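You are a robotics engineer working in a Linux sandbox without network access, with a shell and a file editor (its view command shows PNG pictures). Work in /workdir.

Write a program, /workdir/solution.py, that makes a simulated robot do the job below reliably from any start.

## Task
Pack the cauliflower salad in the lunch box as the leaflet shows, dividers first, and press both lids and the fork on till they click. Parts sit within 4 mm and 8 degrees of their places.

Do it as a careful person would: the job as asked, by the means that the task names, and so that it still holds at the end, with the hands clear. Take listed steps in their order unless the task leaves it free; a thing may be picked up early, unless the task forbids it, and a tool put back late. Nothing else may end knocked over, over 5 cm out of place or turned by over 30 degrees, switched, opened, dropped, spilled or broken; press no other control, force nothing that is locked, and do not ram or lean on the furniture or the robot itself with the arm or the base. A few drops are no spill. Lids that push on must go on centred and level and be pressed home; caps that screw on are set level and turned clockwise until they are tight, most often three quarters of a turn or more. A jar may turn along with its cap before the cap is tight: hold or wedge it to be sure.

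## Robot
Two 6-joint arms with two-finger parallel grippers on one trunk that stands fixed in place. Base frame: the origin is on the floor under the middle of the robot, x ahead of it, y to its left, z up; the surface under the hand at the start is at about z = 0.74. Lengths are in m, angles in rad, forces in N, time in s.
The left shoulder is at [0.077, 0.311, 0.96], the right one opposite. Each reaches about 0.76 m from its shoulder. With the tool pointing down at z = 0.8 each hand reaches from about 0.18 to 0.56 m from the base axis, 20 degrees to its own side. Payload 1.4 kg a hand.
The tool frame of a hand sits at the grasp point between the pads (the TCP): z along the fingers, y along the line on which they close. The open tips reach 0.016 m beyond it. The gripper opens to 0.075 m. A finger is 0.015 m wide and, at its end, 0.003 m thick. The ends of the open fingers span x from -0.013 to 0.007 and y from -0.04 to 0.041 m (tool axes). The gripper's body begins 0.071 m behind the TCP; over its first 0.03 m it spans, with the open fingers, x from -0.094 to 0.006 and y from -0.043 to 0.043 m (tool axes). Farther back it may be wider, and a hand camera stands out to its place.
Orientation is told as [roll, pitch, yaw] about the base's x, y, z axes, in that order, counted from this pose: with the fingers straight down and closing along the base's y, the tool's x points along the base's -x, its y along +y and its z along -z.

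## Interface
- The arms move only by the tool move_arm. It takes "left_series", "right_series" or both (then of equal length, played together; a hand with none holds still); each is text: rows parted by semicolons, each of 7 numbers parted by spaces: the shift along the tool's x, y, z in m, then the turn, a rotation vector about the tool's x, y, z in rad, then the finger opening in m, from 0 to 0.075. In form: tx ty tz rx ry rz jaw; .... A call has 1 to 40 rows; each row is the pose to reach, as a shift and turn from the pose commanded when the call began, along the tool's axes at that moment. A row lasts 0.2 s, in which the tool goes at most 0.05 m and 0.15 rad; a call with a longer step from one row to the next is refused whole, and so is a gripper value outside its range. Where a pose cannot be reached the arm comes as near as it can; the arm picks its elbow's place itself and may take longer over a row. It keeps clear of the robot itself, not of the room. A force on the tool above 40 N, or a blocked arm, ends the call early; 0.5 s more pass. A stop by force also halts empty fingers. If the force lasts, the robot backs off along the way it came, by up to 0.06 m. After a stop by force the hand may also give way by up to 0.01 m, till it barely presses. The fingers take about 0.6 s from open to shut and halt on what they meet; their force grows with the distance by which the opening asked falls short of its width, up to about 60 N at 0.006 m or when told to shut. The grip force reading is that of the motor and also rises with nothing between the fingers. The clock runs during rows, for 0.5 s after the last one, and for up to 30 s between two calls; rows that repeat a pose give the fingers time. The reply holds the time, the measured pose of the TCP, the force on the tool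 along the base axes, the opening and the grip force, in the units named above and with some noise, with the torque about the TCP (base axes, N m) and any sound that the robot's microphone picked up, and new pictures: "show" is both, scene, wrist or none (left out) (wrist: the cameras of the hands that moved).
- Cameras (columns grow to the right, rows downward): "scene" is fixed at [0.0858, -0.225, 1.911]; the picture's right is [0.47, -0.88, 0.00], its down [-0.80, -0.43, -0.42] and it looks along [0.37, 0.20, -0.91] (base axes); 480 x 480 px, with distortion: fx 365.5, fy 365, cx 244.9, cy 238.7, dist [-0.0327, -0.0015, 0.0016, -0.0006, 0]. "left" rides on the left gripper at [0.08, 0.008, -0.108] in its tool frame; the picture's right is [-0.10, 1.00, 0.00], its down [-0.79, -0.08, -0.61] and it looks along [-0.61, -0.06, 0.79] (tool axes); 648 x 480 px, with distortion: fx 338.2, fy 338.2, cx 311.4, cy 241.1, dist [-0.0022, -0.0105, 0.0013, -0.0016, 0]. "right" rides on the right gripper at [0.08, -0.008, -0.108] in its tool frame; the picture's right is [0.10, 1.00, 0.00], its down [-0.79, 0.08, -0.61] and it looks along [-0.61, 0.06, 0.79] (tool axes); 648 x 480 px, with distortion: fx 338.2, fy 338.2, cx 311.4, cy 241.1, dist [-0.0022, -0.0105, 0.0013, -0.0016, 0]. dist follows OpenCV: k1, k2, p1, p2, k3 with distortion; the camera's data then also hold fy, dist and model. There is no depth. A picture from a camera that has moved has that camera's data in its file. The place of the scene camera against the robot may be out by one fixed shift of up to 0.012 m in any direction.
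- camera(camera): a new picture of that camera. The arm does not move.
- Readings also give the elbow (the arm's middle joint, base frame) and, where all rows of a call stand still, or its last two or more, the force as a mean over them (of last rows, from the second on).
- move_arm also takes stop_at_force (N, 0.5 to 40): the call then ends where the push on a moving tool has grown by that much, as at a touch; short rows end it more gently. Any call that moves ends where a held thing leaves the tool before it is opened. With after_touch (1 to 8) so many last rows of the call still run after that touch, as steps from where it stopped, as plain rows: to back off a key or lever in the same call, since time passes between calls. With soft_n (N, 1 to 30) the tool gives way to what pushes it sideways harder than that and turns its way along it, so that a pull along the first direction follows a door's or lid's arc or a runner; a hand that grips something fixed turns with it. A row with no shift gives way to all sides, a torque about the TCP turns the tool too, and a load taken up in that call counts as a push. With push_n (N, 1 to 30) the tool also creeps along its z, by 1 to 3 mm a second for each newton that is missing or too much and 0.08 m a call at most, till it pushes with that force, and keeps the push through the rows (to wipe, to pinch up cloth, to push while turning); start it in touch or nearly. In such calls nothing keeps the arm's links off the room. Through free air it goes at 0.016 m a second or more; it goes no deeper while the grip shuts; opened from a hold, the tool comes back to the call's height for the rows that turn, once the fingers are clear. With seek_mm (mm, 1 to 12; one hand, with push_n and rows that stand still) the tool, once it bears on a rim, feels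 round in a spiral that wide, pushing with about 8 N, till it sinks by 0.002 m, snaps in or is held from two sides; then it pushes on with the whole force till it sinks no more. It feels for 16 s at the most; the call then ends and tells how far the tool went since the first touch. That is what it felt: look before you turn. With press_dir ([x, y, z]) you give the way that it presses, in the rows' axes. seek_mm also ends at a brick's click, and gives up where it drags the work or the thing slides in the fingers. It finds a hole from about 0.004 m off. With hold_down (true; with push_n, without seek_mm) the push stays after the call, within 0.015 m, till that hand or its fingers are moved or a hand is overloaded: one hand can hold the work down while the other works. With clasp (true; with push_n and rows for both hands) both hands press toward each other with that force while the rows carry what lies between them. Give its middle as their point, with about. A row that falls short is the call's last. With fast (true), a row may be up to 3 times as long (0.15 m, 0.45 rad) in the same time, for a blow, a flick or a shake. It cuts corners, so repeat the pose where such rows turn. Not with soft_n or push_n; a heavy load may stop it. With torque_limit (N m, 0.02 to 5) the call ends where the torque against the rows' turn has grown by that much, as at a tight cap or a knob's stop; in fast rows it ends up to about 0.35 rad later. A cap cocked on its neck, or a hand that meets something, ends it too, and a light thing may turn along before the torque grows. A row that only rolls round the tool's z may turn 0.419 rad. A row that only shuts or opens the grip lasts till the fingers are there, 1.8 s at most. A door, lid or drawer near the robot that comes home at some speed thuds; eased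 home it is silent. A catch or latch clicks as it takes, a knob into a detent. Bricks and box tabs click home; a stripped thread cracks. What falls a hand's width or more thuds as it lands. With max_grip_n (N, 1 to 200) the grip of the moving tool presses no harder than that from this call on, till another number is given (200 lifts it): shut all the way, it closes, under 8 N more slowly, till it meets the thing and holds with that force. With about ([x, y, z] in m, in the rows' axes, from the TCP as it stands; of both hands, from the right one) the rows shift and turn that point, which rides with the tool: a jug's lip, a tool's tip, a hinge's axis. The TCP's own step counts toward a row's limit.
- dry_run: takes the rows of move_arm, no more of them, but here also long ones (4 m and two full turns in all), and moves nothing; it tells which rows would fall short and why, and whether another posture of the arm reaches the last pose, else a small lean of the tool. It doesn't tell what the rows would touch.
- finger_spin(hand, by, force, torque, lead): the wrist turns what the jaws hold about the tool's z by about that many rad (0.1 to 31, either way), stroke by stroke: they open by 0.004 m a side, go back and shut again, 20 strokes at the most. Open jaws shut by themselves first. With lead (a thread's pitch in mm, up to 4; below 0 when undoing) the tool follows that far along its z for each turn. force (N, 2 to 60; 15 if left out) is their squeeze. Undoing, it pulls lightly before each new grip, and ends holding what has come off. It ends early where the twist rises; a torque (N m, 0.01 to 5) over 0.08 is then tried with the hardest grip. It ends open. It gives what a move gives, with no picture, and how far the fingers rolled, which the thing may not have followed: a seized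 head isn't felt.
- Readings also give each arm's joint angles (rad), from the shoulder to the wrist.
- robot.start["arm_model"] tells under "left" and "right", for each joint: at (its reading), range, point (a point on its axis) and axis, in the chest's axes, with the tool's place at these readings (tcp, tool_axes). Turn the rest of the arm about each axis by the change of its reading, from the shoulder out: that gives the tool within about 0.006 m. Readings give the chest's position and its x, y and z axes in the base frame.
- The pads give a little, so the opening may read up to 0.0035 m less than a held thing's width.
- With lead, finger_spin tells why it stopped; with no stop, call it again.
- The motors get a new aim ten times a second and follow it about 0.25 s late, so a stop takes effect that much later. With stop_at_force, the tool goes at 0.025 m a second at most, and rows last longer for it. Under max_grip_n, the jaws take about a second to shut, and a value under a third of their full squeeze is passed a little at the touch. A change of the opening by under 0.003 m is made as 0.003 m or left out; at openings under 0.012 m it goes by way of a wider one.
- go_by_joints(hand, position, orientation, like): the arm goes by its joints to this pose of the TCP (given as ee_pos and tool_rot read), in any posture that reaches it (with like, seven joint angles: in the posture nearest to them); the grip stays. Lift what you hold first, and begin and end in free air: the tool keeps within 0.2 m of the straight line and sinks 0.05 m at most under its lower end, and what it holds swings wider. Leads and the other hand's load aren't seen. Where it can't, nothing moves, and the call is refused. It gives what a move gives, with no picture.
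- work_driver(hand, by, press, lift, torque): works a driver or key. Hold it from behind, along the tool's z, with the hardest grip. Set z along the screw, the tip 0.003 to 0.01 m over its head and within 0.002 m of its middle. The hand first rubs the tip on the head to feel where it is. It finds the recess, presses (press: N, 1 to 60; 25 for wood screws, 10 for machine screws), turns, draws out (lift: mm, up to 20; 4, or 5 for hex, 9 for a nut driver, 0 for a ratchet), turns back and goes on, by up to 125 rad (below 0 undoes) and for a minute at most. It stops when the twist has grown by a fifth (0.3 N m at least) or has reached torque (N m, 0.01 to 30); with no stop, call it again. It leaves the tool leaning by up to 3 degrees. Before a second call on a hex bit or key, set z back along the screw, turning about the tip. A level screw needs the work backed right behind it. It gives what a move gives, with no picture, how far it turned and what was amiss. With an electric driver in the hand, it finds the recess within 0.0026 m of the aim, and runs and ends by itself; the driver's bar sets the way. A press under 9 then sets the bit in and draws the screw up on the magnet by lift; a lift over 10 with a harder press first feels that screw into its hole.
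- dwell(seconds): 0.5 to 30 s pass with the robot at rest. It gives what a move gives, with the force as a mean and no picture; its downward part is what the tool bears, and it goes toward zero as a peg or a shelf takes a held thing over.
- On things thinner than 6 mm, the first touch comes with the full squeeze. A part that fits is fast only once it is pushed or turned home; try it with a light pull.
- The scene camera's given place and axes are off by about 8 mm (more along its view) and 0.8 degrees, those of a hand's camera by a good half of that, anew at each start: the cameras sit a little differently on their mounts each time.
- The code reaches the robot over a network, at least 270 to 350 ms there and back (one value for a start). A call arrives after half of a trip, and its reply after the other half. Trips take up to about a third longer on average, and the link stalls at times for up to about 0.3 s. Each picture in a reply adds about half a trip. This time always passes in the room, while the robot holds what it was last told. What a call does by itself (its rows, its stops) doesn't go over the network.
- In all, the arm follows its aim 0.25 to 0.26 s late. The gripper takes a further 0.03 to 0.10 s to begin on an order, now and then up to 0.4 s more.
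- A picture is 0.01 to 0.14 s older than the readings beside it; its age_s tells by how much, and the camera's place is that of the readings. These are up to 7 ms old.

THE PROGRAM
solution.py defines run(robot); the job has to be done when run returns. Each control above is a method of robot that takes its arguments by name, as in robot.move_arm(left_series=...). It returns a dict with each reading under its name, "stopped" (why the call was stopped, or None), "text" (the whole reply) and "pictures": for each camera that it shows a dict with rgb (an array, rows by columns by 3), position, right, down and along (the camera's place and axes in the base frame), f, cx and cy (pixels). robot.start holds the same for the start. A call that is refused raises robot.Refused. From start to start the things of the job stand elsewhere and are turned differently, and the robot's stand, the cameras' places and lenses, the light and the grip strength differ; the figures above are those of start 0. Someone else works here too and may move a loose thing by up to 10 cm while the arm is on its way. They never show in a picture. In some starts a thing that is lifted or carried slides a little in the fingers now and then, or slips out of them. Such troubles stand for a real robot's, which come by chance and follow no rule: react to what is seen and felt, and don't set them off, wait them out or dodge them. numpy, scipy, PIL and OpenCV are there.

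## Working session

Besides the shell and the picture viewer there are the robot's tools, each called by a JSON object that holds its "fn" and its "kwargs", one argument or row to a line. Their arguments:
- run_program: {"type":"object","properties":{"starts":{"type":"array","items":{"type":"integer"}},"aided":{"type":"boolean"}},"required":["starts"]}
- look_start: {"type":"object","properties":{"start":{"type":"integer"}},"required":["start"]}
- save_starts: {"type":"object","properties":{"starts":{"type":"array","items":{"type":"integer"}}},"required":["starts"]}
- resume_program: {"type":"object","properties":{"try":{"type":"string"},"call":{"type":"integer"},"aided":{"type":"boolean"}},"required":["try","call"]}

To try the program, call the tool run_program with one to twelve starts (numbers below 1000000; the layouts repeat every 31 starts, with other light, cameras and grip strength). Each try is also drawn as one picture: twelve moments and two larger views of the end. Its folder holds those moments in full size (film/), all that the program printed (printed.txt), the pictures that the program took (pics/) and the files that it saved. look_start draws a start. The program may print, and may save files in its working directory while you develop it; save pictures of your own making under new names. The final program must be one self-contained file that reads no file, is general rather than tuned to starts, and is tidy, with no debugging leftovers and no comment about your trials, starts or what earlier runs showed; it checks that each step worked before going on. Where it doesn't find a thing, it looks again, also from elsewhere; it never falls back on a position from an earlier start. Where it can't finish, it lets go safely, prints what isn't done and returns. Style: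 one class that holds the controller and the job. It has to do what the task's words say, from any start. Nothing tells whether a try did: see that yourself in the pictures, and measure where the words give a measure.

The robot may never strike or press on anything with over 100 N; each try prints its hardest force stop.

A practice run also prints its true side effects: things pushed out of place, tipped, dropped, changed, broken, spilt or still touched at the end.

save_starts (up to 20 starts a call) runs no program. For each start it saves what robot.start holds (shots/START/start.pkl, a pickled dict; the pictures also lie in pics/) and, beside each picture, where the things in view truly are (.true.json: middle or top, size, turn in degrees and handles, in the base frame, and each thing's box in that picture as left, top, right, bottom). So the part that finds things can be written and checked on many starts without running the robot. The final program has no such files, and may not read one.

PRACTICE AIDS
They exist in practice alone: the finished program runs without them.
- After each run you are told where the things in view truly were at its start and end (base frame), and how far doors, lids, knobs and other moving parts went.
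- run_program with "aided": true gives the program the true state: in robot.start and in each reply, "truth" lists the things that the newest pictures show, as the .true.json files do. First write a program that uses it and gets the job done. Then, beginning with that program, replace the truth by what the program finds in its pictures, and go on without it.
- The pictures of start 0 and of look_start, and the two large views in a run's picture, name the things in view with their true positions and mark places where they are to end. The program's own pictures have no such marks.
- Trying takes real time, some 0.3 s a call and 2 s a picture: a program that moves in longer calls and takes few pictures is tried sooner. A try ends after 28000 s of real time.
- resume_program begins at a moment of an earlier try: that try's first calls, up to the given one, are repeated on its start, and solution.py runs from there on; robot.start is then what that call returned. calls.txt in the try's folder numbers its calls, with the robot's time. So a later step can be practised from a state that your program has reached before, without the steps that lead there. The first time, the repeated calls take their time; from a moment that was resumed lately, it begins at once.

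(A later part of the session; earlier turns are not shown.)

```bash
cd /workdir/dev && cat src/c_things.py
```

```text
# ---------------------------------------------------------------------------------- the things

def ring(radius, z, x=0.0, y=0.0):
    around = np.linspace(0, 2 * np.pi, 40, endpoint=False)
    return np.c_[x + radius * np.cos(around), y + radius * np.sin(around), z + 0 * around]


def rounded(size, corner, z, inset=0.0):
    """A level rectangle with rounded corners."""
    arcs = ring(corner - inset, z)
    arcs[:, :2] += np.sign(arcs[:, :2] + 1e-9) * (np.array(size[:2]) / 2 - corner)
    return arcs


def lathe(*profile):
    """Corners of a round body from pairs of radius and height in mm."""
    return np.vstack([ring(radius / 1000, z / 1000) for radius, z in profile])


def prism(*layers):
    """Corners of a body that is mirrored in y, from lists of x, half width and z in mm."""
    return np.vstack([grid(xs, [-half, half], zs) for xs, half, zs in layers]) / 1000


def cylinder(diameter, height, foot=0.0):
    return solid(shift(z=foot), (diameter, diameter, height), diameter / 2)


def face(name, height, x, y=None):
    """The patch of colour by which a thing is first found: a disc, or a strip if it has two sizes."""
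    return Record(colour=name, height=height, size=(x, y or x), corner=0.0 if y else x / 2)


BOX_SIZE = (0.162, 0.236, 0.05)
BOX_WALL = 0.003
BOX_FLOOR = 0.004
BOX_SHELL = part(np.vstack([rounded(BOX_SIZE, 0.0074, z, inset) for z, inset in
                            ((0.001, 0.0025), (0.003, 0.001), (0.048, 0), (0.0493, 0.0005), (0.05, 0.0018))]),
                 "teal", 0.005, above=0.006)
BOX_WALLS = [solid(shift(x=s * (BOX_SIZE[0] - BOX_WALL) / 2), (BOX_WALL, *BOX_SIZE[1:])) for s in (1, -1)] + \
            [solid(shift(y=s * (BOX_SIZE[1] - BOX_WALL) / 2), (BOX_SIZE[0], BOX_WALL, BOX_SIZE[2])) for s in (1, -1)]
FAR_RING, NEAR_RING = (0.0386, -0.0811), (-0.0391, -0.0811)
BOX_RINGS = [part(np.vstack([ring(0.0244, z, *middle) for z in (0.005, 0.0117)]), "not teal", 0.005, above=0.011, behind=BOX_WALLS)
             for middle in (FAR_RING, NEAR_RING)]
BOX_SOCKETS = [solid(shift(*middle), (0.0488, 0.0488, 0.0117), 0.0244) for middle in (FAR_RING, NEAR_RING)]
SLOTS = (0.0115, -0.046)
BOX_RIBS = [solid(shift(x, y), (0.006, 0.009, 0.044)) for x in (0.075, -0.075) for y in SLOTS]
PLATE = prism(([-77.5, 77.5], 1.5, [2, 42]), ([-75.5, 75.5], 0.9, [0, 44]))
PLATE_BODY = solid(np.eye(4), (0.155, 0.003, 0.044))
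FILLED_SLOTS = [part(PLATE + (0, y, BOX_FLOOR), "white", 0.005, above=0.007, behind=BOX_WALLS + BOX_RIBS) for y in SLOTS]

# The workstation, from the middle of its cutting board.
BOARD = solid(np.eye(4), (0.232, 0.232, 0.008))
BOARD_TOP = part(prism(([-116, 116], 116, [7.5])), "white", 0.005)
BOARD_FACE = face("white", 0.008, 0.21, 0.21)
TABLE_LOW, TABLE_HIGH = np.array([-0.256, -0.9]), np.array([0.142, 0.224])
LEAFLET = solid(frame(about(1, 0.17), (0.054, -0.338, 0)) @ shift(x=0.05), (0.1, 0.428, 0.305))
WALL = solid(shift(0.199, 0, -0.1), (0.1, 3.0, 1.5))
ROBOT_BODY = [solid(shift(0.045, 0, 0.77), (0.26, 0.86, 0.092)), solid(shift(0.01, 0, 0.86), (0.2, 0.76, 1.0))]

PAD = np.array([-0.0015, 0.0, 0.008])       # where the fingers bear on a thing, in the tool frame
LEANS = np.arange(-0.39, 0.92, 0.13)
ROUND = np.arange(24) * np.pi / 12


def holds(height, headings=(0.0,), leans=LEANS, rolls=(0.0,), offsets=(0.0,)):
    """Ways to grip a thing, as poses of the tool in the thing's frame, and their cost. Fingers that
    come from the side aim a little short and low."""
    along, heading, lean, roll = grid(offsets, headings, leans, rolls).T
    rot = attitude(heading, lean, roll)
    aim = np.c_[along - 0.004 * ramp(lean, 0.65, 0.9), 0 * along, height - 0.009 * ramp(lean, 1.15, 1.55)]
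    return Record(poses=frame(rot, aim - rot @ PAD), cost=np.abs(roll) + 20 * np.abs(along - offsets[0]))


def slack(radius, rolls=(0.0,), pitches=(0.0,), drops=(0.0,)):
    """Poses from which a flat-bottomed thing comes down on its place when it is let go, and their cost."""
    roll, pitch, drop = grid(rolls, pitches, drops).T
    edge = frame(pos=radius * unit(np.c_[pitch, -roll, 0 * roll]))
    tilt = frame(about(1, pitch) @ about(0, roll))
    return Record(poses=frame(pos=np.outer(drop, UP)) @ edge @ tilt @ inverse(edge),
                  cost=4 * np.hypot(roll, pitch) + 90 * drop)


NO_SLACK = slack(0)


def kind(name, parts, bodies, places, **more):
    """What the program knows of one kind of thing.

    parts, held_parts: its outline, standing and in the fingers
    bodies, screens: the solids that keep the hand off, and that hide what is behind it
    places: x, y, z and yaw in the box's frame
    free: whether it stands at its place with nothing to guide or hold it
    face, inside: its first sign in the pictures, and points with the colour that they show
    turns: the yaws at which it looks the same
    tipped: tilt and height of its middle when it has fallen over
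    width, squeeze, holds: how it is gripped
    shoves: how far the fingers may move it as they take it in the box
    pushes: poses in which the shut fingers can slide it along
    slacks, table_slack: how it may be let go at each place, and on the table
    rest: how far above its place it is let go
    descent: the heights above that through which it sinks, from the one at which it is lined up
    nudges: the shifts with which it is offered, one for each try
    press: the opening and the point at which it is pressed home
    """
    outer = np.vstack([piece.corners for piece in parts])
    edges = outer[::3] if len(outer) > 60 else np.vstack([np.linspace(a, b, 6) for a in outer[::2] for b in outer[1::3]])
    usual = dict(held_parts=parts, screens=bodies, free=False, turns=ROUND, tipped=None, shoves=(0.0,), pushes=None,
                 slacks=[NO_SLACK] * len(places), table_slack=NO_SLACK, rest=0.0, descent=(0.012, 0),
                 nudges=np.zeros((2, 2)), press=None)
    return Record(name=name, parts=parts, bodies=bodies, places=[level(*place) for place in places], edges=edges,
                  height=outer[:, 2].max(), **{**usual, **more})


FORK_HANDLE, FORK_HEAD = solid(shift(x=-0.0205), (0.1, 0.014, 0.012)), solid(shift(x=0.051), (0.04, 0.022, 0.003))
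LID_CLIP = solid(shift(z=0.012), (0.025, 0.06, 0.017))
LID_FRAME = [solid(shift(x=s * 0.082), (0.014, 0.252, 0.012)) for s in (1, -1)] + \
            [solid(shift(y=s * 0.119), (0.178, 0.014, 0.012)) for s in (1, -1)]
RACK = solid(shift(z=-0.005), (0.09, 0.05, 0.018))

DIVIDER = kind(
    "divider",
    [part(PLATE, "white", 0.004, above=0.016, weight=0.4)],
    [PLATE_BODY], [(0, y, BOX_FLOOR) for y in SLOTS],
    held_parts=[part(PLATE, "white", 0.004, weight=0.4)] +
               [part(prism(([x], 0.8, [z])), "white", 0.0008, behind=[PLATE_BODY]) for x, z in grid((-77.5, 77.5), (2, 42))],
    face=face("white", 0.042, 0.14, 0.004), inside=[spot(prism((range(-70, 71, 10), 0, [25, 35])), "white")],
    width=0.003, squeeze=60, holds=holds(0.032, offsets=(-0.014, -0.028, -0.042)), turns=(0, np.pi),
    descent=(0.05, 0.043, 0.036, 0.029, 0.015, 0),
    nudges=np.array([(0, 0), (0, 0), (-2, 0), (2, 0), (0, 1.5), (0, -1.5), (-3.5, 0), (3.5, 0)]) / 1000)
FLORET = kind(
    "floret",
    [part(lathe((16.8, 17), (18.8, 19.3), (19.5, 23), (18.4, 26.2), (11, 32), (7, 33.3)), "cream", weight=0.15, rough=0.001)],
    [cylinder(0.04, 0.028)], [(x, y, BOX_FLOOR) for x in (0.051, -0.051, 0) for y in (0.08925, 0.03925)],
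    face=face("cream", 0.024, 0.028),
    inside=[spot(lathe((6, 24), (12, 22)), "cream"),
            spot(lathe((7, 2), (8, 6)), "stalk", -0.4, 0.6, behind=[cylinder(0.038, 0.011, foot=0.015)])],
    width=0.04, squeeze=5, holds=holds(0.022, rolls=(0, -0.1, 0.1, -0.2, 0.2, -0.45, 0.45)),
    slacks=[slack(0.01, drops=(0, 0.005))] * 6, shoves=(0, 0.002, 0.004, 0.006, 0.009),
    free=True, rest=0.0015, tipped=(1.13, 0.0195))
CUCUMBER = kind(
    "cucumber chunk",
    [part(lathe((20.3, 24)), "pale green", weight=0.25), part(lathe((20.3, 0.5), (20.3, 24)), "cucumber", 0.004, weight=0.15)],
    [cylinder(0.041, 0.024)], [(x, -0.0172, BOX_FLOOR) for x in (0.051, -0.051, 0)],
    face=face("cucumber", 0.024, 0.028),
    inside=[spot(lathe((14, 24)), "pale green", 0.05, 0.3),
            spot(lathe((20, 8), (20, 16)), "dark green", 0.05, 0.3, behind=[cylinder(0.042, 0.024)])],
    width=0.041, squeeze=6, holds=holds(0.022, leans=np.arange(-0.39, 1.6, 0.065)),
    slacks=[slack(0.02, rolls, drops=(0, 0.006, 0.012, 0.018)) for rolls in [(0, -0.1, 0.1, -0.19, 0.19)] * 2 + [(0,)]],
    table_slack=slack(0.02, pitches=(0, 0.2, 0.4, 0.6, 0.8)), pushes=holds(0.021, headings=np.radians(range(0, 360, 5))).poses,
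    free=True, rest=0.0015, tipped=(np.pi / 2, 0.0205))
CORN_CUP = kind(
    "corn cup",
    [part(lathe((19.4, 0.5), (26.8, 37.5), (26.3, 38.5)), "yellow", weight=0.25)],
    [cylinder(0.053, 0.038)], [(*NEAR_RING, BOX_FLOOR)],
    face=face("yellow", 0.034, 0.04), inside=[spot(lathe((8, 34), (18, 34)), "yellow")],
    width=0.053, squeeze=6, holds=holds(0.037))
POT = kind(
    "dressing pot",
    [part(lathe((20, 0.5), (22.4, 20), (22.4, 36.5)), "pot", above=0.012, weight=0.25)],
    [cylinder(0.045, 0.037)], [(*FAR_RING, BOX_FLOOR)],
    face=face("pale green", 0.035, 0.028), inside=[spot(lathe((12, 35)), "pale green", 0.05, 0.3), spot(lathe((22, 25)), "pot")],
    width=0.045, squeeze=6, holds=holds(0.033))
POT_LID = kind(
    "dressing pot lid",
    [part(lathe((25.8, 0.3), (25.8, 11), (24.8, 12)), "green", weight=0.3)],
    [cylinder(0.052, 0.012)], [(*FAR_RING, 0.032)],
    face=face("green", 0.012, 0.04), inside=[spot(lathe((8, 12), (20, 12)), "green")],
    width=0.052, squeeze=8, holds=holds(0.0135), descent=(0.013, 0), press=(0.0, (0, 0, 0.012)))
BOX_LID = kind(
    "lunch box lid",
    [part(prism(([-85, 85], 122, [0.3, 11.5])), "teal", 0.005, weight=0.5),
     part(prism(([-12.5, 12.5], 30, [13, 26.5]), ([-11, 11], 30, [29])), "teal", weight=0.3)],
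    [solid(np.eye(4), (0.17, 0.244, 0.012)), LID_CLIP], [(0, 0, 0.041)], screens=LID_FRAME + [LID_CLIP],
    face=face("teal", 0.022, 0.018, 0.05), inside=[spot(grid([-0.008, 0, 0.008], [-0.02, 0, 0.02], [0.025]), "teal")],
    width=0.06, squeeze=30, holds=holds(0.026), turns=(0, np.pi), rest=0.001, press=(OPEN, (0, 0, 0.012)))
FORK = kind(
    "fork",
    [part(prism(([-70.5, 29.5], 7, [0, 11.7])), "orange", weight=0.3, behind=[FORK_HEAD]),
     part(prism(([29.5], 7, [0, 2.5]), ([41], 11.5, [0, 2.5]), ([70.5], 10.5, [0, 2])), "orange", weight=0.3, behind=[FORK_HANDLE])],
    [FORK_HANDLE, FORK_HEAD], [(0, -0.0057, 0.065, -np.pi / 2)],
    face=face("orange", 0.006, 0.13, 0.01), inside=[spot(prism((range(-65, 30, 6), 2, [8])), "orange")],
    width=0.014, squeeze=20, holds=holds(0.0135, headings=(0, np.pi), offsets=(-0.055,)), turns=(0,),
    rest=0.001, descent=(0.01, 0), press=(0.0, (-0.006, 0, 0.012)))

SHUT_BOX = [Record(**{**vars(piece), "corners": apply(BOX_LID.places[0], piece.corners)}) for piece in BOX_LID.parts]
STEPS = (DIVIDER, FLORET, CUCUMBER, CORN_CUP, POT, POT_LID, BOX_LID, FORK)


def middle_of(thing):
    return apply(thing.pose, UP[None] * thing.kind.height / 2)[0]
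```

```bash
cd /workdir/dev && cat src/d_ctrl.py
```

```text
class Packer:
    """Drives the two arms and does the job."""

    def __init__(self, robot):
        self.robot = robot
        self.arms = [self.new_arm(side, robot.start) for side in ("left", "right")]
        self.left, self.right = self.arms
        self.box = None
        self.board = None
        self.room = ROBOT_BODY
        self.things = []
        self.refuted = []
        self.sightings = []
        self.clicked = False

    # ------------------------------------------------------------------------------ moving

    @staticmethod
    def new_arm(side, reply):
        q, picture = read_joints(side, reply), reply["pictures"][side]
        axes = Rotation.from_matrix(np.c_[picture["right"], picture["down"], picture["along"]]).as_matrix()
        return Record(side=side, q=q, aim=q.copy(), lag=FRICTION_LAG.copy(), jaw=OPEN, width=OPEN, force=np.zeros(3),
                      mount=inverse(forward(side, q)) @ frame(axes, picture["position"]),
                      errors=USUAL_ERRORS.copy(), tips=None, greys=[], parked=False, held=None, grip=None, slipped=False)

    def other(self, arm):
        return self.left if arm is self.right else self.right

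    @staticmethod
    def tool(arm):
        return true_tool(arm.side, arm.errors, arm.q)

    @staticmethod
    def joints(arm, tools):
        """The joint readings at which the tool truly has these poses."""
        q = backward(arm.side, inverse(stand_error(arm.side, arm.errors)) @ tools)
        return q - joint_errors(arm.errors, q - arm.errors[:6])

    def reach(self, arm, tools):
        """How far each pose keeps the joints from their limits; negative where it is out of reach."""
        q = self.joints(arm, tools)
        room = np.minimum(q + FRICTION_LAG[0] - JOINT_LOW, JOINT_HIGH - q - FRICTION_LAG[1])
        return np.nan_to_num(room.min(-1), nan=-1.0) - 0.02

    def play(self, arm, aims, jaws, **options):
        """Sends commanded joint angles as rows and takes in the reply. Tells why it stopped, if it did."""
        rows, last = [], arm.aim
        for aim, jaw in zip(aims, np.broadcast_to(jaws, len(aims))):
            step = offset(forward(arm.side, aim), forward(arm.side, last))
            count = int(max(length(step[:3]) / 0.045, length(step[3:]) / 0.135)) + 1
            rows += [(last + (aim - last) * k / count, jaw) for k in range(1, count + 1)]
            last = aim
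        for first in range(0, len(rows), 40):
            batch = rows[first:first + 40]
            steps = inverse(forward(arm.side, arm.aim)) @ forward(arm.side, np.array([aim for aim, _ in batch]))
            numbers = np.c_[offset(steps, np.eye(4)), [jaw for _, jaw in batch]]
            series = "; ".join(" ".join(f"{n:.6f}" for n in row) for row in numbers)
            reply = self.robot.move_arm(**{arm.side + "_series": series}, **options)
            arm.aim, arm.jaw = batch[-1]
            self.take_in(arm, reply)
            if reply["stopped"] or "out of reach" in reply["text"]:
                self.hold_still(arm)
                return reply["stopped"] or "out of reach"
        return None

    def hold_still(self, arm):
        """After a call that fell short, makes the arm's present pose, or one a little higher, the commanded one."""
        for back in (0, 0.02, 0.06):
            arm.aim = np.clip(arm.motor - (0, back, 0, 0, 0, 0), JOINT_LOW + 0.01 + back, JOINT_HIGH - 0.01 - back)
            pose = forward(arm.side, arm.aim)
            heading, lean, roll = angles_of(pose).tolist()
            try:
                self.robot.go_by_joints(hand=arm.side, position=pose[:3, 3].tolist(), orientation=[roll, -lean, heading])
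                break
            except self.robot.Refused:
                arm.aim = arm.motor
        self.take_in(arm, self.robot.dwell(seconds=0.5))

    def take_in(self, arm, reply):
        arm.motor = read_joints(arm.side, reply)
        arm.q = np.clip(arm.q, arm.motor - BACKLASH, arm.motor + BACKLASH)
        arm.width = reply[arm.side + "_gripper_width"]
        arm.force = np.array(reply.get(arm.side + "_mean force", reply[arm.side + "_ft_force"]))
        self.clicked |= any(row.startswith("heard") and ("click" in row or "snap" in row) for row in reply["text"].split("\n"))
        if arm.held:
            pose = arm.held.pose = self.tool(arm) @ inverse(arm.grip)
            if arm.width < 0.4 * arm.held.kind.width:
                arm.held.pose = level(*pose[:2, 3], min(pose[2, 3], TABLE + BOX_SIZE[2] * self.in_box(pose[:3, 3])), yaw_of(pose))
                arm.held.sure, arm.held, arm.slipped = False, None, True

    def follow(self, arm, goals, **options):
        """Moves through joint angles, leading each joint by the lag that its friction causes."""
        aims, anchor, way, run = [], arm.q, np.zeros(6), np.zeros(6)
        lead = np.clip(arm.aim - arm.q, *(0.8 * arm.lag))
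        for goal in goals:
            step = np.where(np.abs(goal - anchor) > 0.0006, goal - anchor, 0)
            run = np.where(step * way < 0, 0, run) + step
            way = np.where(step == 0, way, np.sign(step))
            wanted = np.where(way == 0, lead, np.where(way > 0, arm.lag[1], arm.lag[0]))
            if not aims and np.abs(wanted - lead).max() > 0.01:
                aims.append(anchor + 0.1 * lead + 0.9 * wanted)
            lead, anchor = wanted, anchor + step
            aims.append(anchor + lead)
        stopped = self.play(arm, aims + aims[-1:] * 2, arm.jaw, **options)
        if not stopped:
            arm.q = np.where(np.abs(run) > 0.015, arm.motor - way * BACKLASH, arm.q)
        return stopped

    def drive(self, arm, path, **options):
        return self.follow(arm, self.joints(arm, path), **options)

    def fine_step(self, arm, goal, lever):
        """The best change of the joints toward a pose. A joint sticks and slips in a very small
        step, so each one either stays or makes a fair step, and the others make up for it."""
        full = np.nan_to_num(self.joints(arm, goal) - arm.q) * (self.reach(arm, goal) > -0.1)
        rows = jacobian(arm.side, arm.q + full / 2) * np.array([1, 1, 0.6, lever, lever, lever])[:, None]
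        best, best_cost = np.zeros(6), length(rows @ full)
        for moving in grid(*[(0, 1)] * 6)[1:].astype(bool):
            step = np.zeros(6)
            step[moving] = np.linalg.lstsq(rows[:, moving], rows @ full, rcond=None)[0]
            scatter = np.where(np.abs(step) < 0.015, 0.003, 0.0015) * moving
            cost = np.hypot(length(rows @ (full - step)), np.linalg.norm(rows * scatter))
            if cost < best_cost and np.abs(step[moving]).min() > 0.004:
                best, best_cost = step, cost
        return best

    def creep(self, arm, goal, lever=0.07, free=True, **options):
        """A short, exact move at a steady pace; lever weighs turns against shifts. In free air it
        also learns the joints' lags. Tells whether anything was left to do; after a slip nothing is."""
        step = self.fine_step(arm, goal, lever)
        if arm.slipped or not step.any():
            return False
        count = int(np.abs(step).max() / 0.014) + 1
        stopped = self.follow(arm, arm.q + step * np.arange(1, count + 1)[:, None] / count, **options)
        if free and not stopped:
            for joint in np.nonzero(step)[0]:
                way, gain = int(step[joint] > 0), 0.6 if abs(step[joint]) > 0.015 else 0.25
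                arm.lag[way, joint] += gain * np.clip(arm.aim[joint] - arm.q[joint] - arm.lag[way, joint], -0.01, 0.01)
        return True

    def settle(self, arm, goal, lever=0.07, free=True):
        """Creeps till the tool is as near to the pose as it gets. Tells whether it moved at all."""
        steps = 0
        while steps < 4 and self.creep(arm, goal, lever, free):
            steps += 1
        return steps > 0

    def set_jaw(self, arm, jaw, **options):
        self.play(arm, [arm.aim] * 3, np.clip(jaw, 0, OPEN), **options)

    # ------------------------------------------------------------------------------ keeping clear

    def solids(self, skip, shape):
        return [block for thing in self.things if thing is not skip for block in carried(thing.pose, getattr(thing.kind, shape))]

    def obstacles(self, skip=None):
        return self.room + (carried(self.box, BOX_WALLS + BOX_RIBS) if self.box is not None else []) + self.solids(skip, "bodies")

    def screens(self, skip=None):
        return self.room + carried(self.box, BOX_WALLS + BOX_RIBS + BOX_SOCKETS) + self.solids(skip, "screens")

    @staticmethod
    def clearance(arm, tools, points, blocks, most=0.05):
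        """For each tool pose the least distance of the wrist and of these points of the hand from
        the table and the solids. What is far from the fingers is less surely placed."""
        motor = wrist_motor(arm.side, tools)
        world = np.concatenate([apply(tools, points), motor], -2)
        doubt = np.r_[0.004 * ramp(-points[:, 2], 0.03, 0.06), np.full(motor.shape[-2], 0.007)]
        least = np.minimum(world[..., 2] - TABLE, nearest(world, blocks, most + 0.007))
        return np.minimum((least - doubt).min(-1), most)

    def route(self, arm, goal, margin):
        """Tool poses to the goal that keep the hand and its load clear, by way of two corners if need be."""
        start = self.tool(arm)
        points = hand_points(max(arm.width, 0.02))
        if arm.held:
            points = np.vstack([points, apply(inverse(arm.grip), arm.held.kind.edges)])
        blocks = self.obstacles(arm.held)
        ends = np.array([start, goal])
        spare = self.clearance(arm, ends, points, blocks) - 0.002
        step, turn = (0.02, 0.07) if arm.held else (0.03, 0.09)
        detours = [[]]
        for back, rise in sorted(grid([0, 0.04, 0.08, 0.13, 0.2], [0, 0.03, 0.07]), key=length)[1:]:
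            top, front = max(start[2, 3], goal[2, 3]) + rise, max(start[0, 3], goal[0, 3]) - back
            corners = [frame(end[:3, :3], (min(end[0, 3], front), end[1, 3], top)) for end in (start, goal)]
            detours += [corners, corners[:1], corners[1:]]
        best, best_room = None, -np.inf
        for corners in detours:
            stops = [start] + corners + [goal]
            path = np.vstack([line(a, b, step, turn) for a, b in zip(stops, stops[1:])])
            if self.reach(arm, path).min() < -0.015 or np.abs(np.diff(self.joints(arm, path), axis=0)).max(initial=0) > 0.35:
                continue
            room = self.clearance(arm, path, points, blocks, margin + 0.005)
            need = np.minimum(margin, (spare + 0.15 * length(path[:, None, :3, 3] - ends[:, :3, 3])).min(1))
            if (room >= need).all():
                return path
            if (room >= np.minimum(need, need / 2)).all() and (room - need).min() > best_room:
                best, best_room = path, (room - need).min()
        return best

    def travel(self, arm, goal, margin=0.015):
        """Goes to a pose through free air, with the other arm out of the way. Tells whether it got there."""
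        self.park(self.other(arm))
        path, arm.parked, arm.slipped = self.route(arm, goal, margin), False, False
        return path is not None and not self.drive(arm, path)

    def park(self, arm):
        """Takes the arm back to its side; a load stays level."""
        sign = 1 if arm is self.left else -1
        for _ in range(3):
            if not arm.parked:
                lean, roll = angles_of(self.tool(arm))[1:] if arm.held else (0.25, 0.0)
                path = self.route(arm, frame(attitude(sign * 0.5, lean, roll), (0.31, sign * 0.46, 0.98)), 0.03)
                if path is None:
                    self.rise(arm, 0.03)
                else:
                    arm.parked = not self.drive(arm, path)

    @staticmethod
    def above(arm, tool, height):
        """Poses at these heights over a pose of the tool. Empty fingers first slide in their own plane,
        past what is between them."""
        across = tool[:3, 1]
        slant = np.zeros(3) if arm.held else across * (1, 1, 0) * across[2] / (across[2] ** 2 - 1)
        return frame(pos=np.multiply.outer(height, UP) + np.multiply.outer(np.minimum(height, 0.025), slant)) @ tool

    def rise(self, arm, height=HOVER):
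        start = self.tool(arm)
        path = self.above(arm, start, line(start, raised(start, height), step=0.008)[:, 2, 3] - start[2, 3])
        path = path[np.logical_and.accumulate(self.reach(arm, path) > -0.02)]
        return len(path) > 0 and not self.drive(arm, path)

    # ------------------------------------------------------------------------------ looking

    def look(self, arm):
        """A picture from the arm's camera, with its colours balanced on the gripper's grey."""
        picture = self.robot.camera(camera=arm.side)["pictures"][arm.side]
        view = Record(arm=arm, q=arm.q, pose=self.camera_pose(arm, arm.errors, arm.q), colours={},
                      image=picture["rgb"].astype(np.float32), centre=np.array([picture["cx"], picture["cy"]]),
                      focal=np.array([picture["f"], picture.get("fy", picture["f"])]),
                      dist=np.array(picture.get("dist", np.zeros(5))))
        gripper = gripper_mask(view, true_mount(arm.mount, arm.errors), arm.width)
        view.gripper = np.float32(cv2.dilate(gripper, disc(10 if arm.tips is None else 2)))
        if len(arm.greys) < 20:
            arm.greys.append(grey_of(view.image[cv2.erode(gripper, disc(20)) > 0]))
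        gain = GRIPPER_GREY / np.mean(arm.greys, 0)
        view.ceiling = 255 * gain.min()
        view.image = np.float32(np.minimum(view.image * gain, view.ceiling))
        return view

    @staticmethod
    def camera_pose(arm, errors, q):
        return true_tool(arm.side, errors, q) @ true_mount(arm.mount, errors)

    def viewpoints(self, arm, target, ranges, margin, rolls=(0.0,), depression=0.33):
        """Free tool poses from which the target shows in the part of the picture that the gripper leaves free."""
        bearing = np.arctan2(*(target - SHOULDER[arm.side])[1::-1])
        heading, lean, roll, far = grid(bearing + np.arange(-1.2, 1.21, 0.2), np.arange(-0.15, 0.8, 0.15), rolls, ranges).T
        mount = true_mount(arm.mount, arm.errors)
        aim = mount[:3, 3] + far[:, None] * (mount[:3, :3] @ unit(np.array([0, -depression, 1])))
        rot = attitude(heading, lean, roll)
        tools = frame(rot, target - np.einsum("nij,nj->ni", rot, aim))
        tools = tools[self.reach(arm, tools) > 0.03]
        return tools[self.clearance(arm, tools, hand_points(OPEN), self.obstacles(), margin + 0.01) > margin]

    def look_at(self, arm, target, far, lean, turn, margin=0.02):
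        """Takes a picture of a place from about that far, with about that lean and turn of the hand."""
        tools = self.viewpoints(arm, target, far * np.array([1, 1.15, 1.35]), margin)
        heading = turn + 0.7 * np.arctan2(*(target - SHOULDER[arm.side])[1::-1])
        cost = [length((angles_of(tool)[:2] - (heading, lean)) * (0.5, 1))
                + 4 * abs(length((tool @ arm.mount)[:3, 3] - target) - far) for tool in tools]
        for index in np.argsort(cost)[:6]:
            if self.travel(arm, tools[index], margin):
                return self.look(arm)
        return None

    # ------------------------------------------------------------------------------ calibration

    def find_box(self, view):
        """The box by this view alone. At first sight its rings have to show which way round it stands."""
        best = None
        for guess in box_guesses(view):
            for turn in (0, np.pi) if self.box is None else (np.pi * (self.box[0, 0] < 0),):
                found = self.fit_box(view, guess @ level(0, 0, 0, turn))
                rings = fit([view], found.pose, BOX_RINGS, [1e-4] * 6, (3,))
                if found.seen > 0.4 and found.share > (best.share if best else 0.75):
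                    best = found if self.box is not None or rings.share > 0.7 and rings.visible > 12 else best
            if best and best.share > 0.87:
                break
        return best

    @staticmethod
    def fit_box(view, guess):
        spread = [0.02] * 3 + [0.07] * 3
        rough = fit([view], guess, [BOX_SHELL], spread, (60, 40, 25, 12, 6)).pose
        return fit([view], rough, [BOX_SHELL] + BOX_RINGS, spread, (5, 3, 3))

    def add_sighting(self, view, found):
        """Keeps where a camera saw the box, weighted by the fit and by the play of the joints. One
        that disagrees with the others shows that the box was moved, or else is thrown away."""
        play = jacobian(view.arm.side, view.q, found.pose[:3, 3]) * 0.0014
        weight = np.linalg.cholesky(np.linalg.inv(2 * np.linalg.inv(found.information) + play @ play.T)).T
        stay = self.sightings[-1].stay if self.sightings else 0
        sighting = Record(view=view, box=inverse(view.pose) @ found.pose, weight=weight, stay=stay, guess=found.pose)
        before = [arm.errors for arm in self.arms], self.box
        self.sightings.append(sighting)
        for _ in self.sightings[-2:]:
            if self.solve_errors() < 6:
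                return True
            (self.left.errors, self.right.errors), self.box = before
            sighting.stay += 1
        self.sightings.pop()
        return False

    def solve_errors(self):
        """Finds the arms' errors that agree with all sightings of the box, which may have been moved
        between stays, and with the fingertips' places in the pictures. Tells the last misfit."""
        size = len(USUAL_ERRORS)
        firsts = {sighting.stay: sighting.guess for sighting in self.sightings}

        def misfits(x):
            out, stays = [], x[2 * size:].reshape(-1, 3)
            boxes = frame(about(2, stays[:, 2]), np.c_[stays[:, :2], np.full(len(stays), TABLE)])
            for arm, errors in zip(self.arms, x[:2 * size].reshape(2, -1)):
                own = [s for s in self.sightings if s.view.arm is arm]
                out.append((errors - USUAL_ERRORS) / ERROR_SPREAD)
                if own:
                    seen = self.camera_pose(arm, errors, np.array([s.view.q for s in own])) @ np.array([s.box for s in own])
                    gaps = offset(seen, boxes[[s.stay for s in own]])
                    for sighting, gap in zip(own, gaps):
                        sighting.misfit = sighting.weight @ gap
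                        out.append(sighting.misfit)
                if arm.tips is not None:
                    tips = (FINGERTIP + (0, OPEN / 2, 0)) * np.array([[1, -1, 1], [1, 1, 1]])
                    pixels = lens(own[0].view, apply(inverse(true_mount(arm.mount, errors)), tips))
                    out.append((pixels - arm.tips).ravel() / 0.4)
            return np.concatenate(out)

        start = np.r_[self.left.errors, self.right.errors, np.ravel([(*p[:2, 3], yaw_of(p)) for p in firsts.values()])]
        result = least_squares(misfits, start, loss="soft_l1", f_scale=3, x_scale=0.01, ftol=1e-4, max_nfev=25)
        self.left.errors, self.right.errors = result.x[:2 * size].reshape(2, -1)
        self.box = level(*result.x[-3:-1], TABLE, result.x[-1])
        for sighting in self.sightings:
            sighting.view.pose = self.camera_pose(sighting.view.arm, sighting.view.arm.errors, sighting.view.q)
        return np.abs(self.sightings[-1].misfit).max()

    def calibrate(self, arm, count=12):
        """Looks at the box from postures that differ as much as they can."""
        visited, views = [], []
        for _ in range(count + 6):
            margin = 0.06 if len(views) < 2 else 0.03
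            tools = self.viewpoints(arm, self.box[:3, 3] + 0.025 * UP, (0.23, 0.27, 0.32), margin, (-0.45, -0.2, 0, 0.2, 0.45))
            q = self.joints(arm, tools)
            spread = length(q[:, None] - np.array(visited)).min(1) if views else -length(q - np.median(q, 0))
            if visited and not views:
                spread[length(q[:, None] - np.array(visited)).min(1) < 0.3] = -np.inf
            visited.append(q[spread.argmax()])
            if not self.travel(arm, tools[spread.argmax()], margin):
                continue
            view = self.look(arm)
            found = self.fit_box(view, self.box)
            if found.share < 0.75 or found.seen < 0.4:
                found = self.find_box(view)
            if found and self.add_sighting(view, found):
                views.append(view)
            if len(views) == count:
                break
        arm.tips = fingertip_pixels(views)
        self.solve_errors()

    def locate_box(self):
        """First sight of the box, and a cautious guess at the leaflet behind it."""
        for y, lean in grid((-0.06, 0.06, -0.2), (0.3, 0.5, 0.12)):
            self.travel(self.right, frame(attitude(0.2, lean), (0.37, y, 1.0)))
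            view = self.look(self.right)
            found = self.find_box(view)
            if found and self.add_sighting(view, found):
                (x, y), self.sightings = self.box[:2, 3], []
                self.room = ROBOT_BODY + [solid(frame(about(1, 0.15), (x + 0.15, y, TABLE)), (0.1, 2.0, 0.6)),
                                          solid(shift(x, y, TABLE), (1.0, 2.0, 0.05))]
                return
        raise RuntimeError("the lunch box was not found")
```

```bash
cd /workdir/dev && cat src/e_find.py
```

```text
    # ------------------------------------------------------------------------------ finding the things

    def find_board(self, views):
        """Finds the cutting board, and by it the table's edges, the leaflet and the wall."""
        x, y = self.box[:2, 3]
        for guess in patches(views, BOARD_FACE, (x - 0.02, y + 0.24), (x + 0.15, y + 0.45), 2):
            found = fit(views, guess, [BOARD_TOP], [0.02, 0.02, 0.002, 0.003, 0.003, 0.02], (40, 25, 12, 6, 4))
            if found.share > 0.5:
                self.board = level(*found.pose[:2, 3], TABLE, yaw_of(found.pose))
                self.room = ROBOT_BODY + carried(self.board, [BOARD, LEAFLET, WALL])
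                return True
        return False

    def ground(self, points):
        """The height of what is under points, and their distance from the step at the board's edge."""
        step = distance(points * (1, 1, 0), solid(shift(z=-1 - TABLE) @ self.board, (*2 * BOARD.half[:2], 2)))
        return TABLE + np.where(step < 0, 2 * BOARD.half[2], BOX_FLOOR * self.in_box(points)), np.abs(step)

    def in_box(self, points, margin=0.0):
        return (np.abs((points - self.box[:3, 3]) @ self.box[:3, :2]) < np.array(BOX_SIZE[:2]) / 2 + margin).all(-1)

    def covered(self):
        """Whether the lid lies loose on the box and hides it."""
        return any(not lid.fast and self.in_box(lid.pose[:3, 3], 0.05) and not any(lid is arm.held for arm in self.arms)
                   for lid in self.of_kind(BOX_LID))

    @staticmethod
    def match(kind, guess, views, spread, widths, screens, spots=1, hand=None):
        """Fits a thing to the views and scores the fit by its outline and by the colours of so many
        spots. For a thing in the hand, the spread is given in the axes of that tool pose."""
        parts, axes = (kind.parts, np.eye(3)) if hand is None else (kind.held_parts, hand[:3, :3])
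        found = fit(views[:4], guess, parts, spread, widths, screens, axes)
        fills = [filling(views, found.pose, area, screens) for area in kind.inside[:spots]]
        found.fills = fills
        found.score = found.share * float(ramp(found.seen, 0.1, 0.3)) * np.prod(fills)
        found.sure = found.score > 0.5 and min(fills) > 0.85 and tilt_of(found.pose) < 0.06
        return found

    def examine(self, kind, guess, views, screens, lift=0.0):
        """Fits a thing near a rough pose, in each of the ways in which it may lie there, on the ground or
        on something that lifts it."""
        middle = apply(guess, UP[None] * kind.height / 2)[0]
        views = sorted([view for view in views if in_view(view, middle + UP * kind.height / 2)],
                       key=lambda view: length(view.pose[:3, 3] - middle))
        floor, step = self.ground(middle)
        upright = level(*middle[:2], guess[2, 3] if lift else floor + (0.005 if kind is DIVIDER else 0), yaw_of(guess))
        firm, loose = (0.002, 0.003, 1.0), (0.005, 0.15, 0.94)      # spread in height and tilt, and credit
        tries = [(upright @ level(0, 0, 0, turn), *(loose if lift else firm)) for turn in ((0, np.pi) if kind is FORK else (0,))]
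        if tilt_of(guess) > 0.06 or guess[2, 3] > upright[2, 3] + 0.004:
            tries.append((guess, *loose))
        at_edge = len(kind.turns) > 2 and step < 0.03
        if at_edge:
            outward = np.round(np.arctan2(*(middle - self.board[:3, 3])[1::-1]) / (np.pi / 2)) * np.pi / 2
            tries += [(level(*middle[:2], 2 * (TABLE + BOARD.half[2]) - floor), *firm),
                      (level(*middle[:2], TABLE + 0.006, outward) @ frame(about(1, 0.25)), 0.005, 0.2, 0.94)]
        plain = len(tries)
        if kind.tipped:
            tilt, height = kind.tipped
            tries += [(raised(upright, height) @ frame(about(2, turn) @ about(1, tilt)) @ shift(z=-0.6 * kind.height),
                       0.003 + lift / 10, 0.15, 0.9) for turn in ROUND[::3]]
        finds = []
        spots = 1 if kind is CUCUMBER and self.in_box(middle) else len(kind.inside)     # its skin is too dark there
        for pose, rise, tilt, credit in tries:
            spread = [0.01, 0.01, rise, tilt, tilt, max(1e-3 if len(kind.turns) > 2 else 0.1, tilt * (tilt > 0.1))]
            widths = (40, 25, 16, 10, 7, 6) if kind is BOX_LID and credit < 1 else (16, 10, 7, 6)
            found = self.match(kind, pose, views, spread, widths, screens, spots)
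            support = self.ground(apply(found.pose, ring(0.008, 0)))[0].max()
            found.score *= 0.6 if at_edge and credit == 1 and abs(found.pose[2, 3] - support) > 0.005 else credit
            finds.append(found)
            if found.score > 0.88 or len(finds) == plain + 1 and max(each.score for each in finds) < 0.1:
                break
        self.last_finds = finds
        return max(finds, key=lambda found: found.score)

    def detect(self, views, middle, extent, least):
        """Adds the missing things that the views show around a point. By the box they may lie on top of something."""
        low = np.maximum(middle[:2] - extent, self.board[:2, 3] + TABLE_LOW)
        high = np.minimum(middle[:2] + extent, self.board[:2, 3] + TABLE_HIGH)
        self.admit(self.candidates(views, low, high, 0.0), least)
        low, high = np.maximum(low, self.box[:2, 3] - (0.13, 0.17)), np.minimum(high, self.box[:2, 3] + (0.13, 0.17))
        self.admit([found for lift in (0.016, 0.032, 0.048, 0.064) for found in self.candidates(views, low, high, lift)], 0.45)

    def candidates(self, views, low, high, lift):
        """Fits of the missing kinds of things within these bounds. Those that have misled before count less."""
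        screens, finds = self.screens(), []
        for kind in filter(self.missing, STEPS) if (high - low > 0.01).all() else ():
            for guess in patches(views, kind.face, low, high, len(kind.places) + 5, lift):
                if distance(guess[:3, 3] + 0.02 * UP, carried(self.board, [LEAFLET])[0]) > 0.01:
                    found = self.examine(kind, guess, views, screens, lift)
                    found.kind = kind
                    found.score *= 0.6 ** sum(other is kind and length(place - found.pose[:3, 3]) < 0.03
                                              for other, place in self.refuted)
                    finds.append(found)
        self.all_finds = finds
        return finds

    def admit(self, finds, least):
        """Takes the best of the fits for things, unless they lie within something else."""
        for found in sorted(finds, key=lambda found: (found.kind is not BOX_LID, -found.score)):
            kind, foot = found.kind, found.pose[:3, 3]
            thing = Record(kind=kind, pose=found.pose, sure=found.sure, place=None, fast=False, doubted=False, tries=0)
            clash = (any(length(middle_of(thing) - middle_of(other)) < 0.025 for other in self.things)
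                     or kind is DIVIDER and nearest(foot[None], self.solids(None, "bodies"), 0.01)[0] < 0
                     or kind is BOX_LID and self.in_box(foot, 0.06) and foot[2] < TABLE + 0.015)
            if found.score > least and not clash and self.missing(kind):
                self.things.append(thing)

    def of_kind(self, kind):
        return [thing for thing in self.things if thing.kind is kind]

    def missing(self, kind):
        return len(kind.places) - len(self.of_kind(kind))

    def survey(self):
        """Looks over the whole table, from other sides too as long as something is missing."""
        for turn, lean, ahead in ((0, 0.1, 0), (0.6, 0.25, 0.04), (-0.6, 0.0, -0.03)):
            views = []
            for arm, targets in ((self.left, ((-0.12, 0.1), (0.1, 0.2), (0.1, 0.44), (-0.1, 0.48), (-0.1, 0.27))),
                                 (self.right, ((0.06, -0.35), (-0.11, -0.3), (-0.13, -0.05), (0.02, -0.03)))):
                for x, y in targets:
                    views.append(self.look_at(arm, self.box[:3, 3] + (x + ahead, y, 0), 0.28, lean, turn))
            views = [view for view in views if view]
            if self.board is not None or self.find_board(views):
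                self.things = [thing for thing in self.things if thing.place is not None]
                self.detect(views, self.box[:3, 3], 1.0, 0.3)
                if not any(self.missing(kind) for kind in STEPS):
                    return
        if self.board is None:
            raise RuntimeError("the cutting board was not found")

    def follow_box(self, view):
        """Takes the box to be where this view shows it, with all that is in it. Tells whether it is shown."""
        if self.covered():
            return False
        guess = level(*self.box[:2, 3], TABLE, yaw_of(self.box))
        lid = next((thing for thing in self.of_kind(BOX_LID) if thing.fast), None)
        if view.arm.held and view.arm.held.kind is BOX_LID:
            view = cleared(view)
        slots = [FILLED_SLOTS[thing.place] for thing in self.of_kind(DIVIDER) if thing.fast]
        found = fit([view], guess, SHUT_BOX if lid else [BOX_SHELL] + BOX_RINGS + slots,
                    [0.003, 0.003, 0.001, 0.003, 0.003, 0.01], (14, 8, 4, 3), self.solids(lid, "screens"))
        self.last_box = found
        if found.share < 0.4 or found.visible < 24:
            return False
        self.move_box(found.pose)
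        return True

    def move_box(self, pose):
        for thing in self.things:
            if self.in_box(middle_of(thing)) and not any(thing is arm.held for arm in self.arms):
                thing.pose = pose @ inverse(self.box) @ thing.pose
        self.box = pose

    def recover_box(self, arm):
        """Finds the box anew from farther off."""
        for turn, lean in ((0, 0.1), (0.5, 0.3), (-0.5, 0.0)):
            view = self.look_at(arm, self.box[:3, 3], 0.3, lean, turn)
            found = view and not self.follow_box(view) and self.find_box(view)
            if found:
                self.move_box(level(*found.pose[:2, 3], TABLE, yaw_of(found.pose)))
            if view and self.follow_box(view):
                return
        raise RuntimeError("the lunch box was lost from sight")

    def confirm(self, thing, views, tilt=0.003):
        """Corrects the pose of a thing by views that should show it. Tells whether they do."""
        tilt = max(tilt, 0.05 * (tilt_of(thing.pose) > 0.06))
        spread = [0.006, 0.006, 0.0015 + 0.01 * tilt, tilt, tilt, 1e-3 if len(thing.kind.turns) > 2 else 0.05]
        found = self.match(thing.kind, thing.pose, views, spread, (20, 12, 6, 4), self.screens(thing))
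        self.last_confirm = found
        if found.score > 0.25:
            thing.pose = found.pose
        return found.score > 0.25

    def look_around(self, point):
        """Close views of a place from three sides. In the box they are steep, and lined up on the box."""
        arm = min(self.arms, key=lambda arm: length(point - SHOULDER[arm.side]))
        boxed, views = self.in_box(point) and not self.covered(), []
        for turn, lean in ((-0.7, 0.1), (0.0, -0.1), (0.7, 0.1)) if boxed else ((-0.9, 0.6), (0.0, 0.1), (0.9, 0.6)):
            view = self.look_at(arm, point, 0.21, lean, turn)
            if view and (not boxed or self.follow_box(view)):
                view.box = self.box
                views.append(view)
        for view in views:
            view.pose = self.box @ inverse(view.box) @ view.pose
        if boxed and not views:
            self.recover_box(arm)
        return views

    def study(self, thing):
        """Looks closely at a thing that was not seen well; if it is gone, around there and then over the whole table."""
        views = self.look_around(middle_of(thing))
        found = self.examine(thing.kind, thing.pose, views, self.screens(thing))
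        if found.score > 0.3:
            thing.pose, thing.sure = found.pose, True
            return
        self.things = [other for other in self.things if other is not thing]
        if thing.doubted:
            self.refuted.append((thing.kind, thing.pose[:3, 3]))
        self.detect(views, middle_of(thing), 0.11, 0.5)
        if self.missing(thing.kind):
            self.survey()
        for other in self.of_kind(thing.kind):
            if length(middle_of(other) - middle_of(thing)) < 0.01:
                other.sure = other.doubted = True
```

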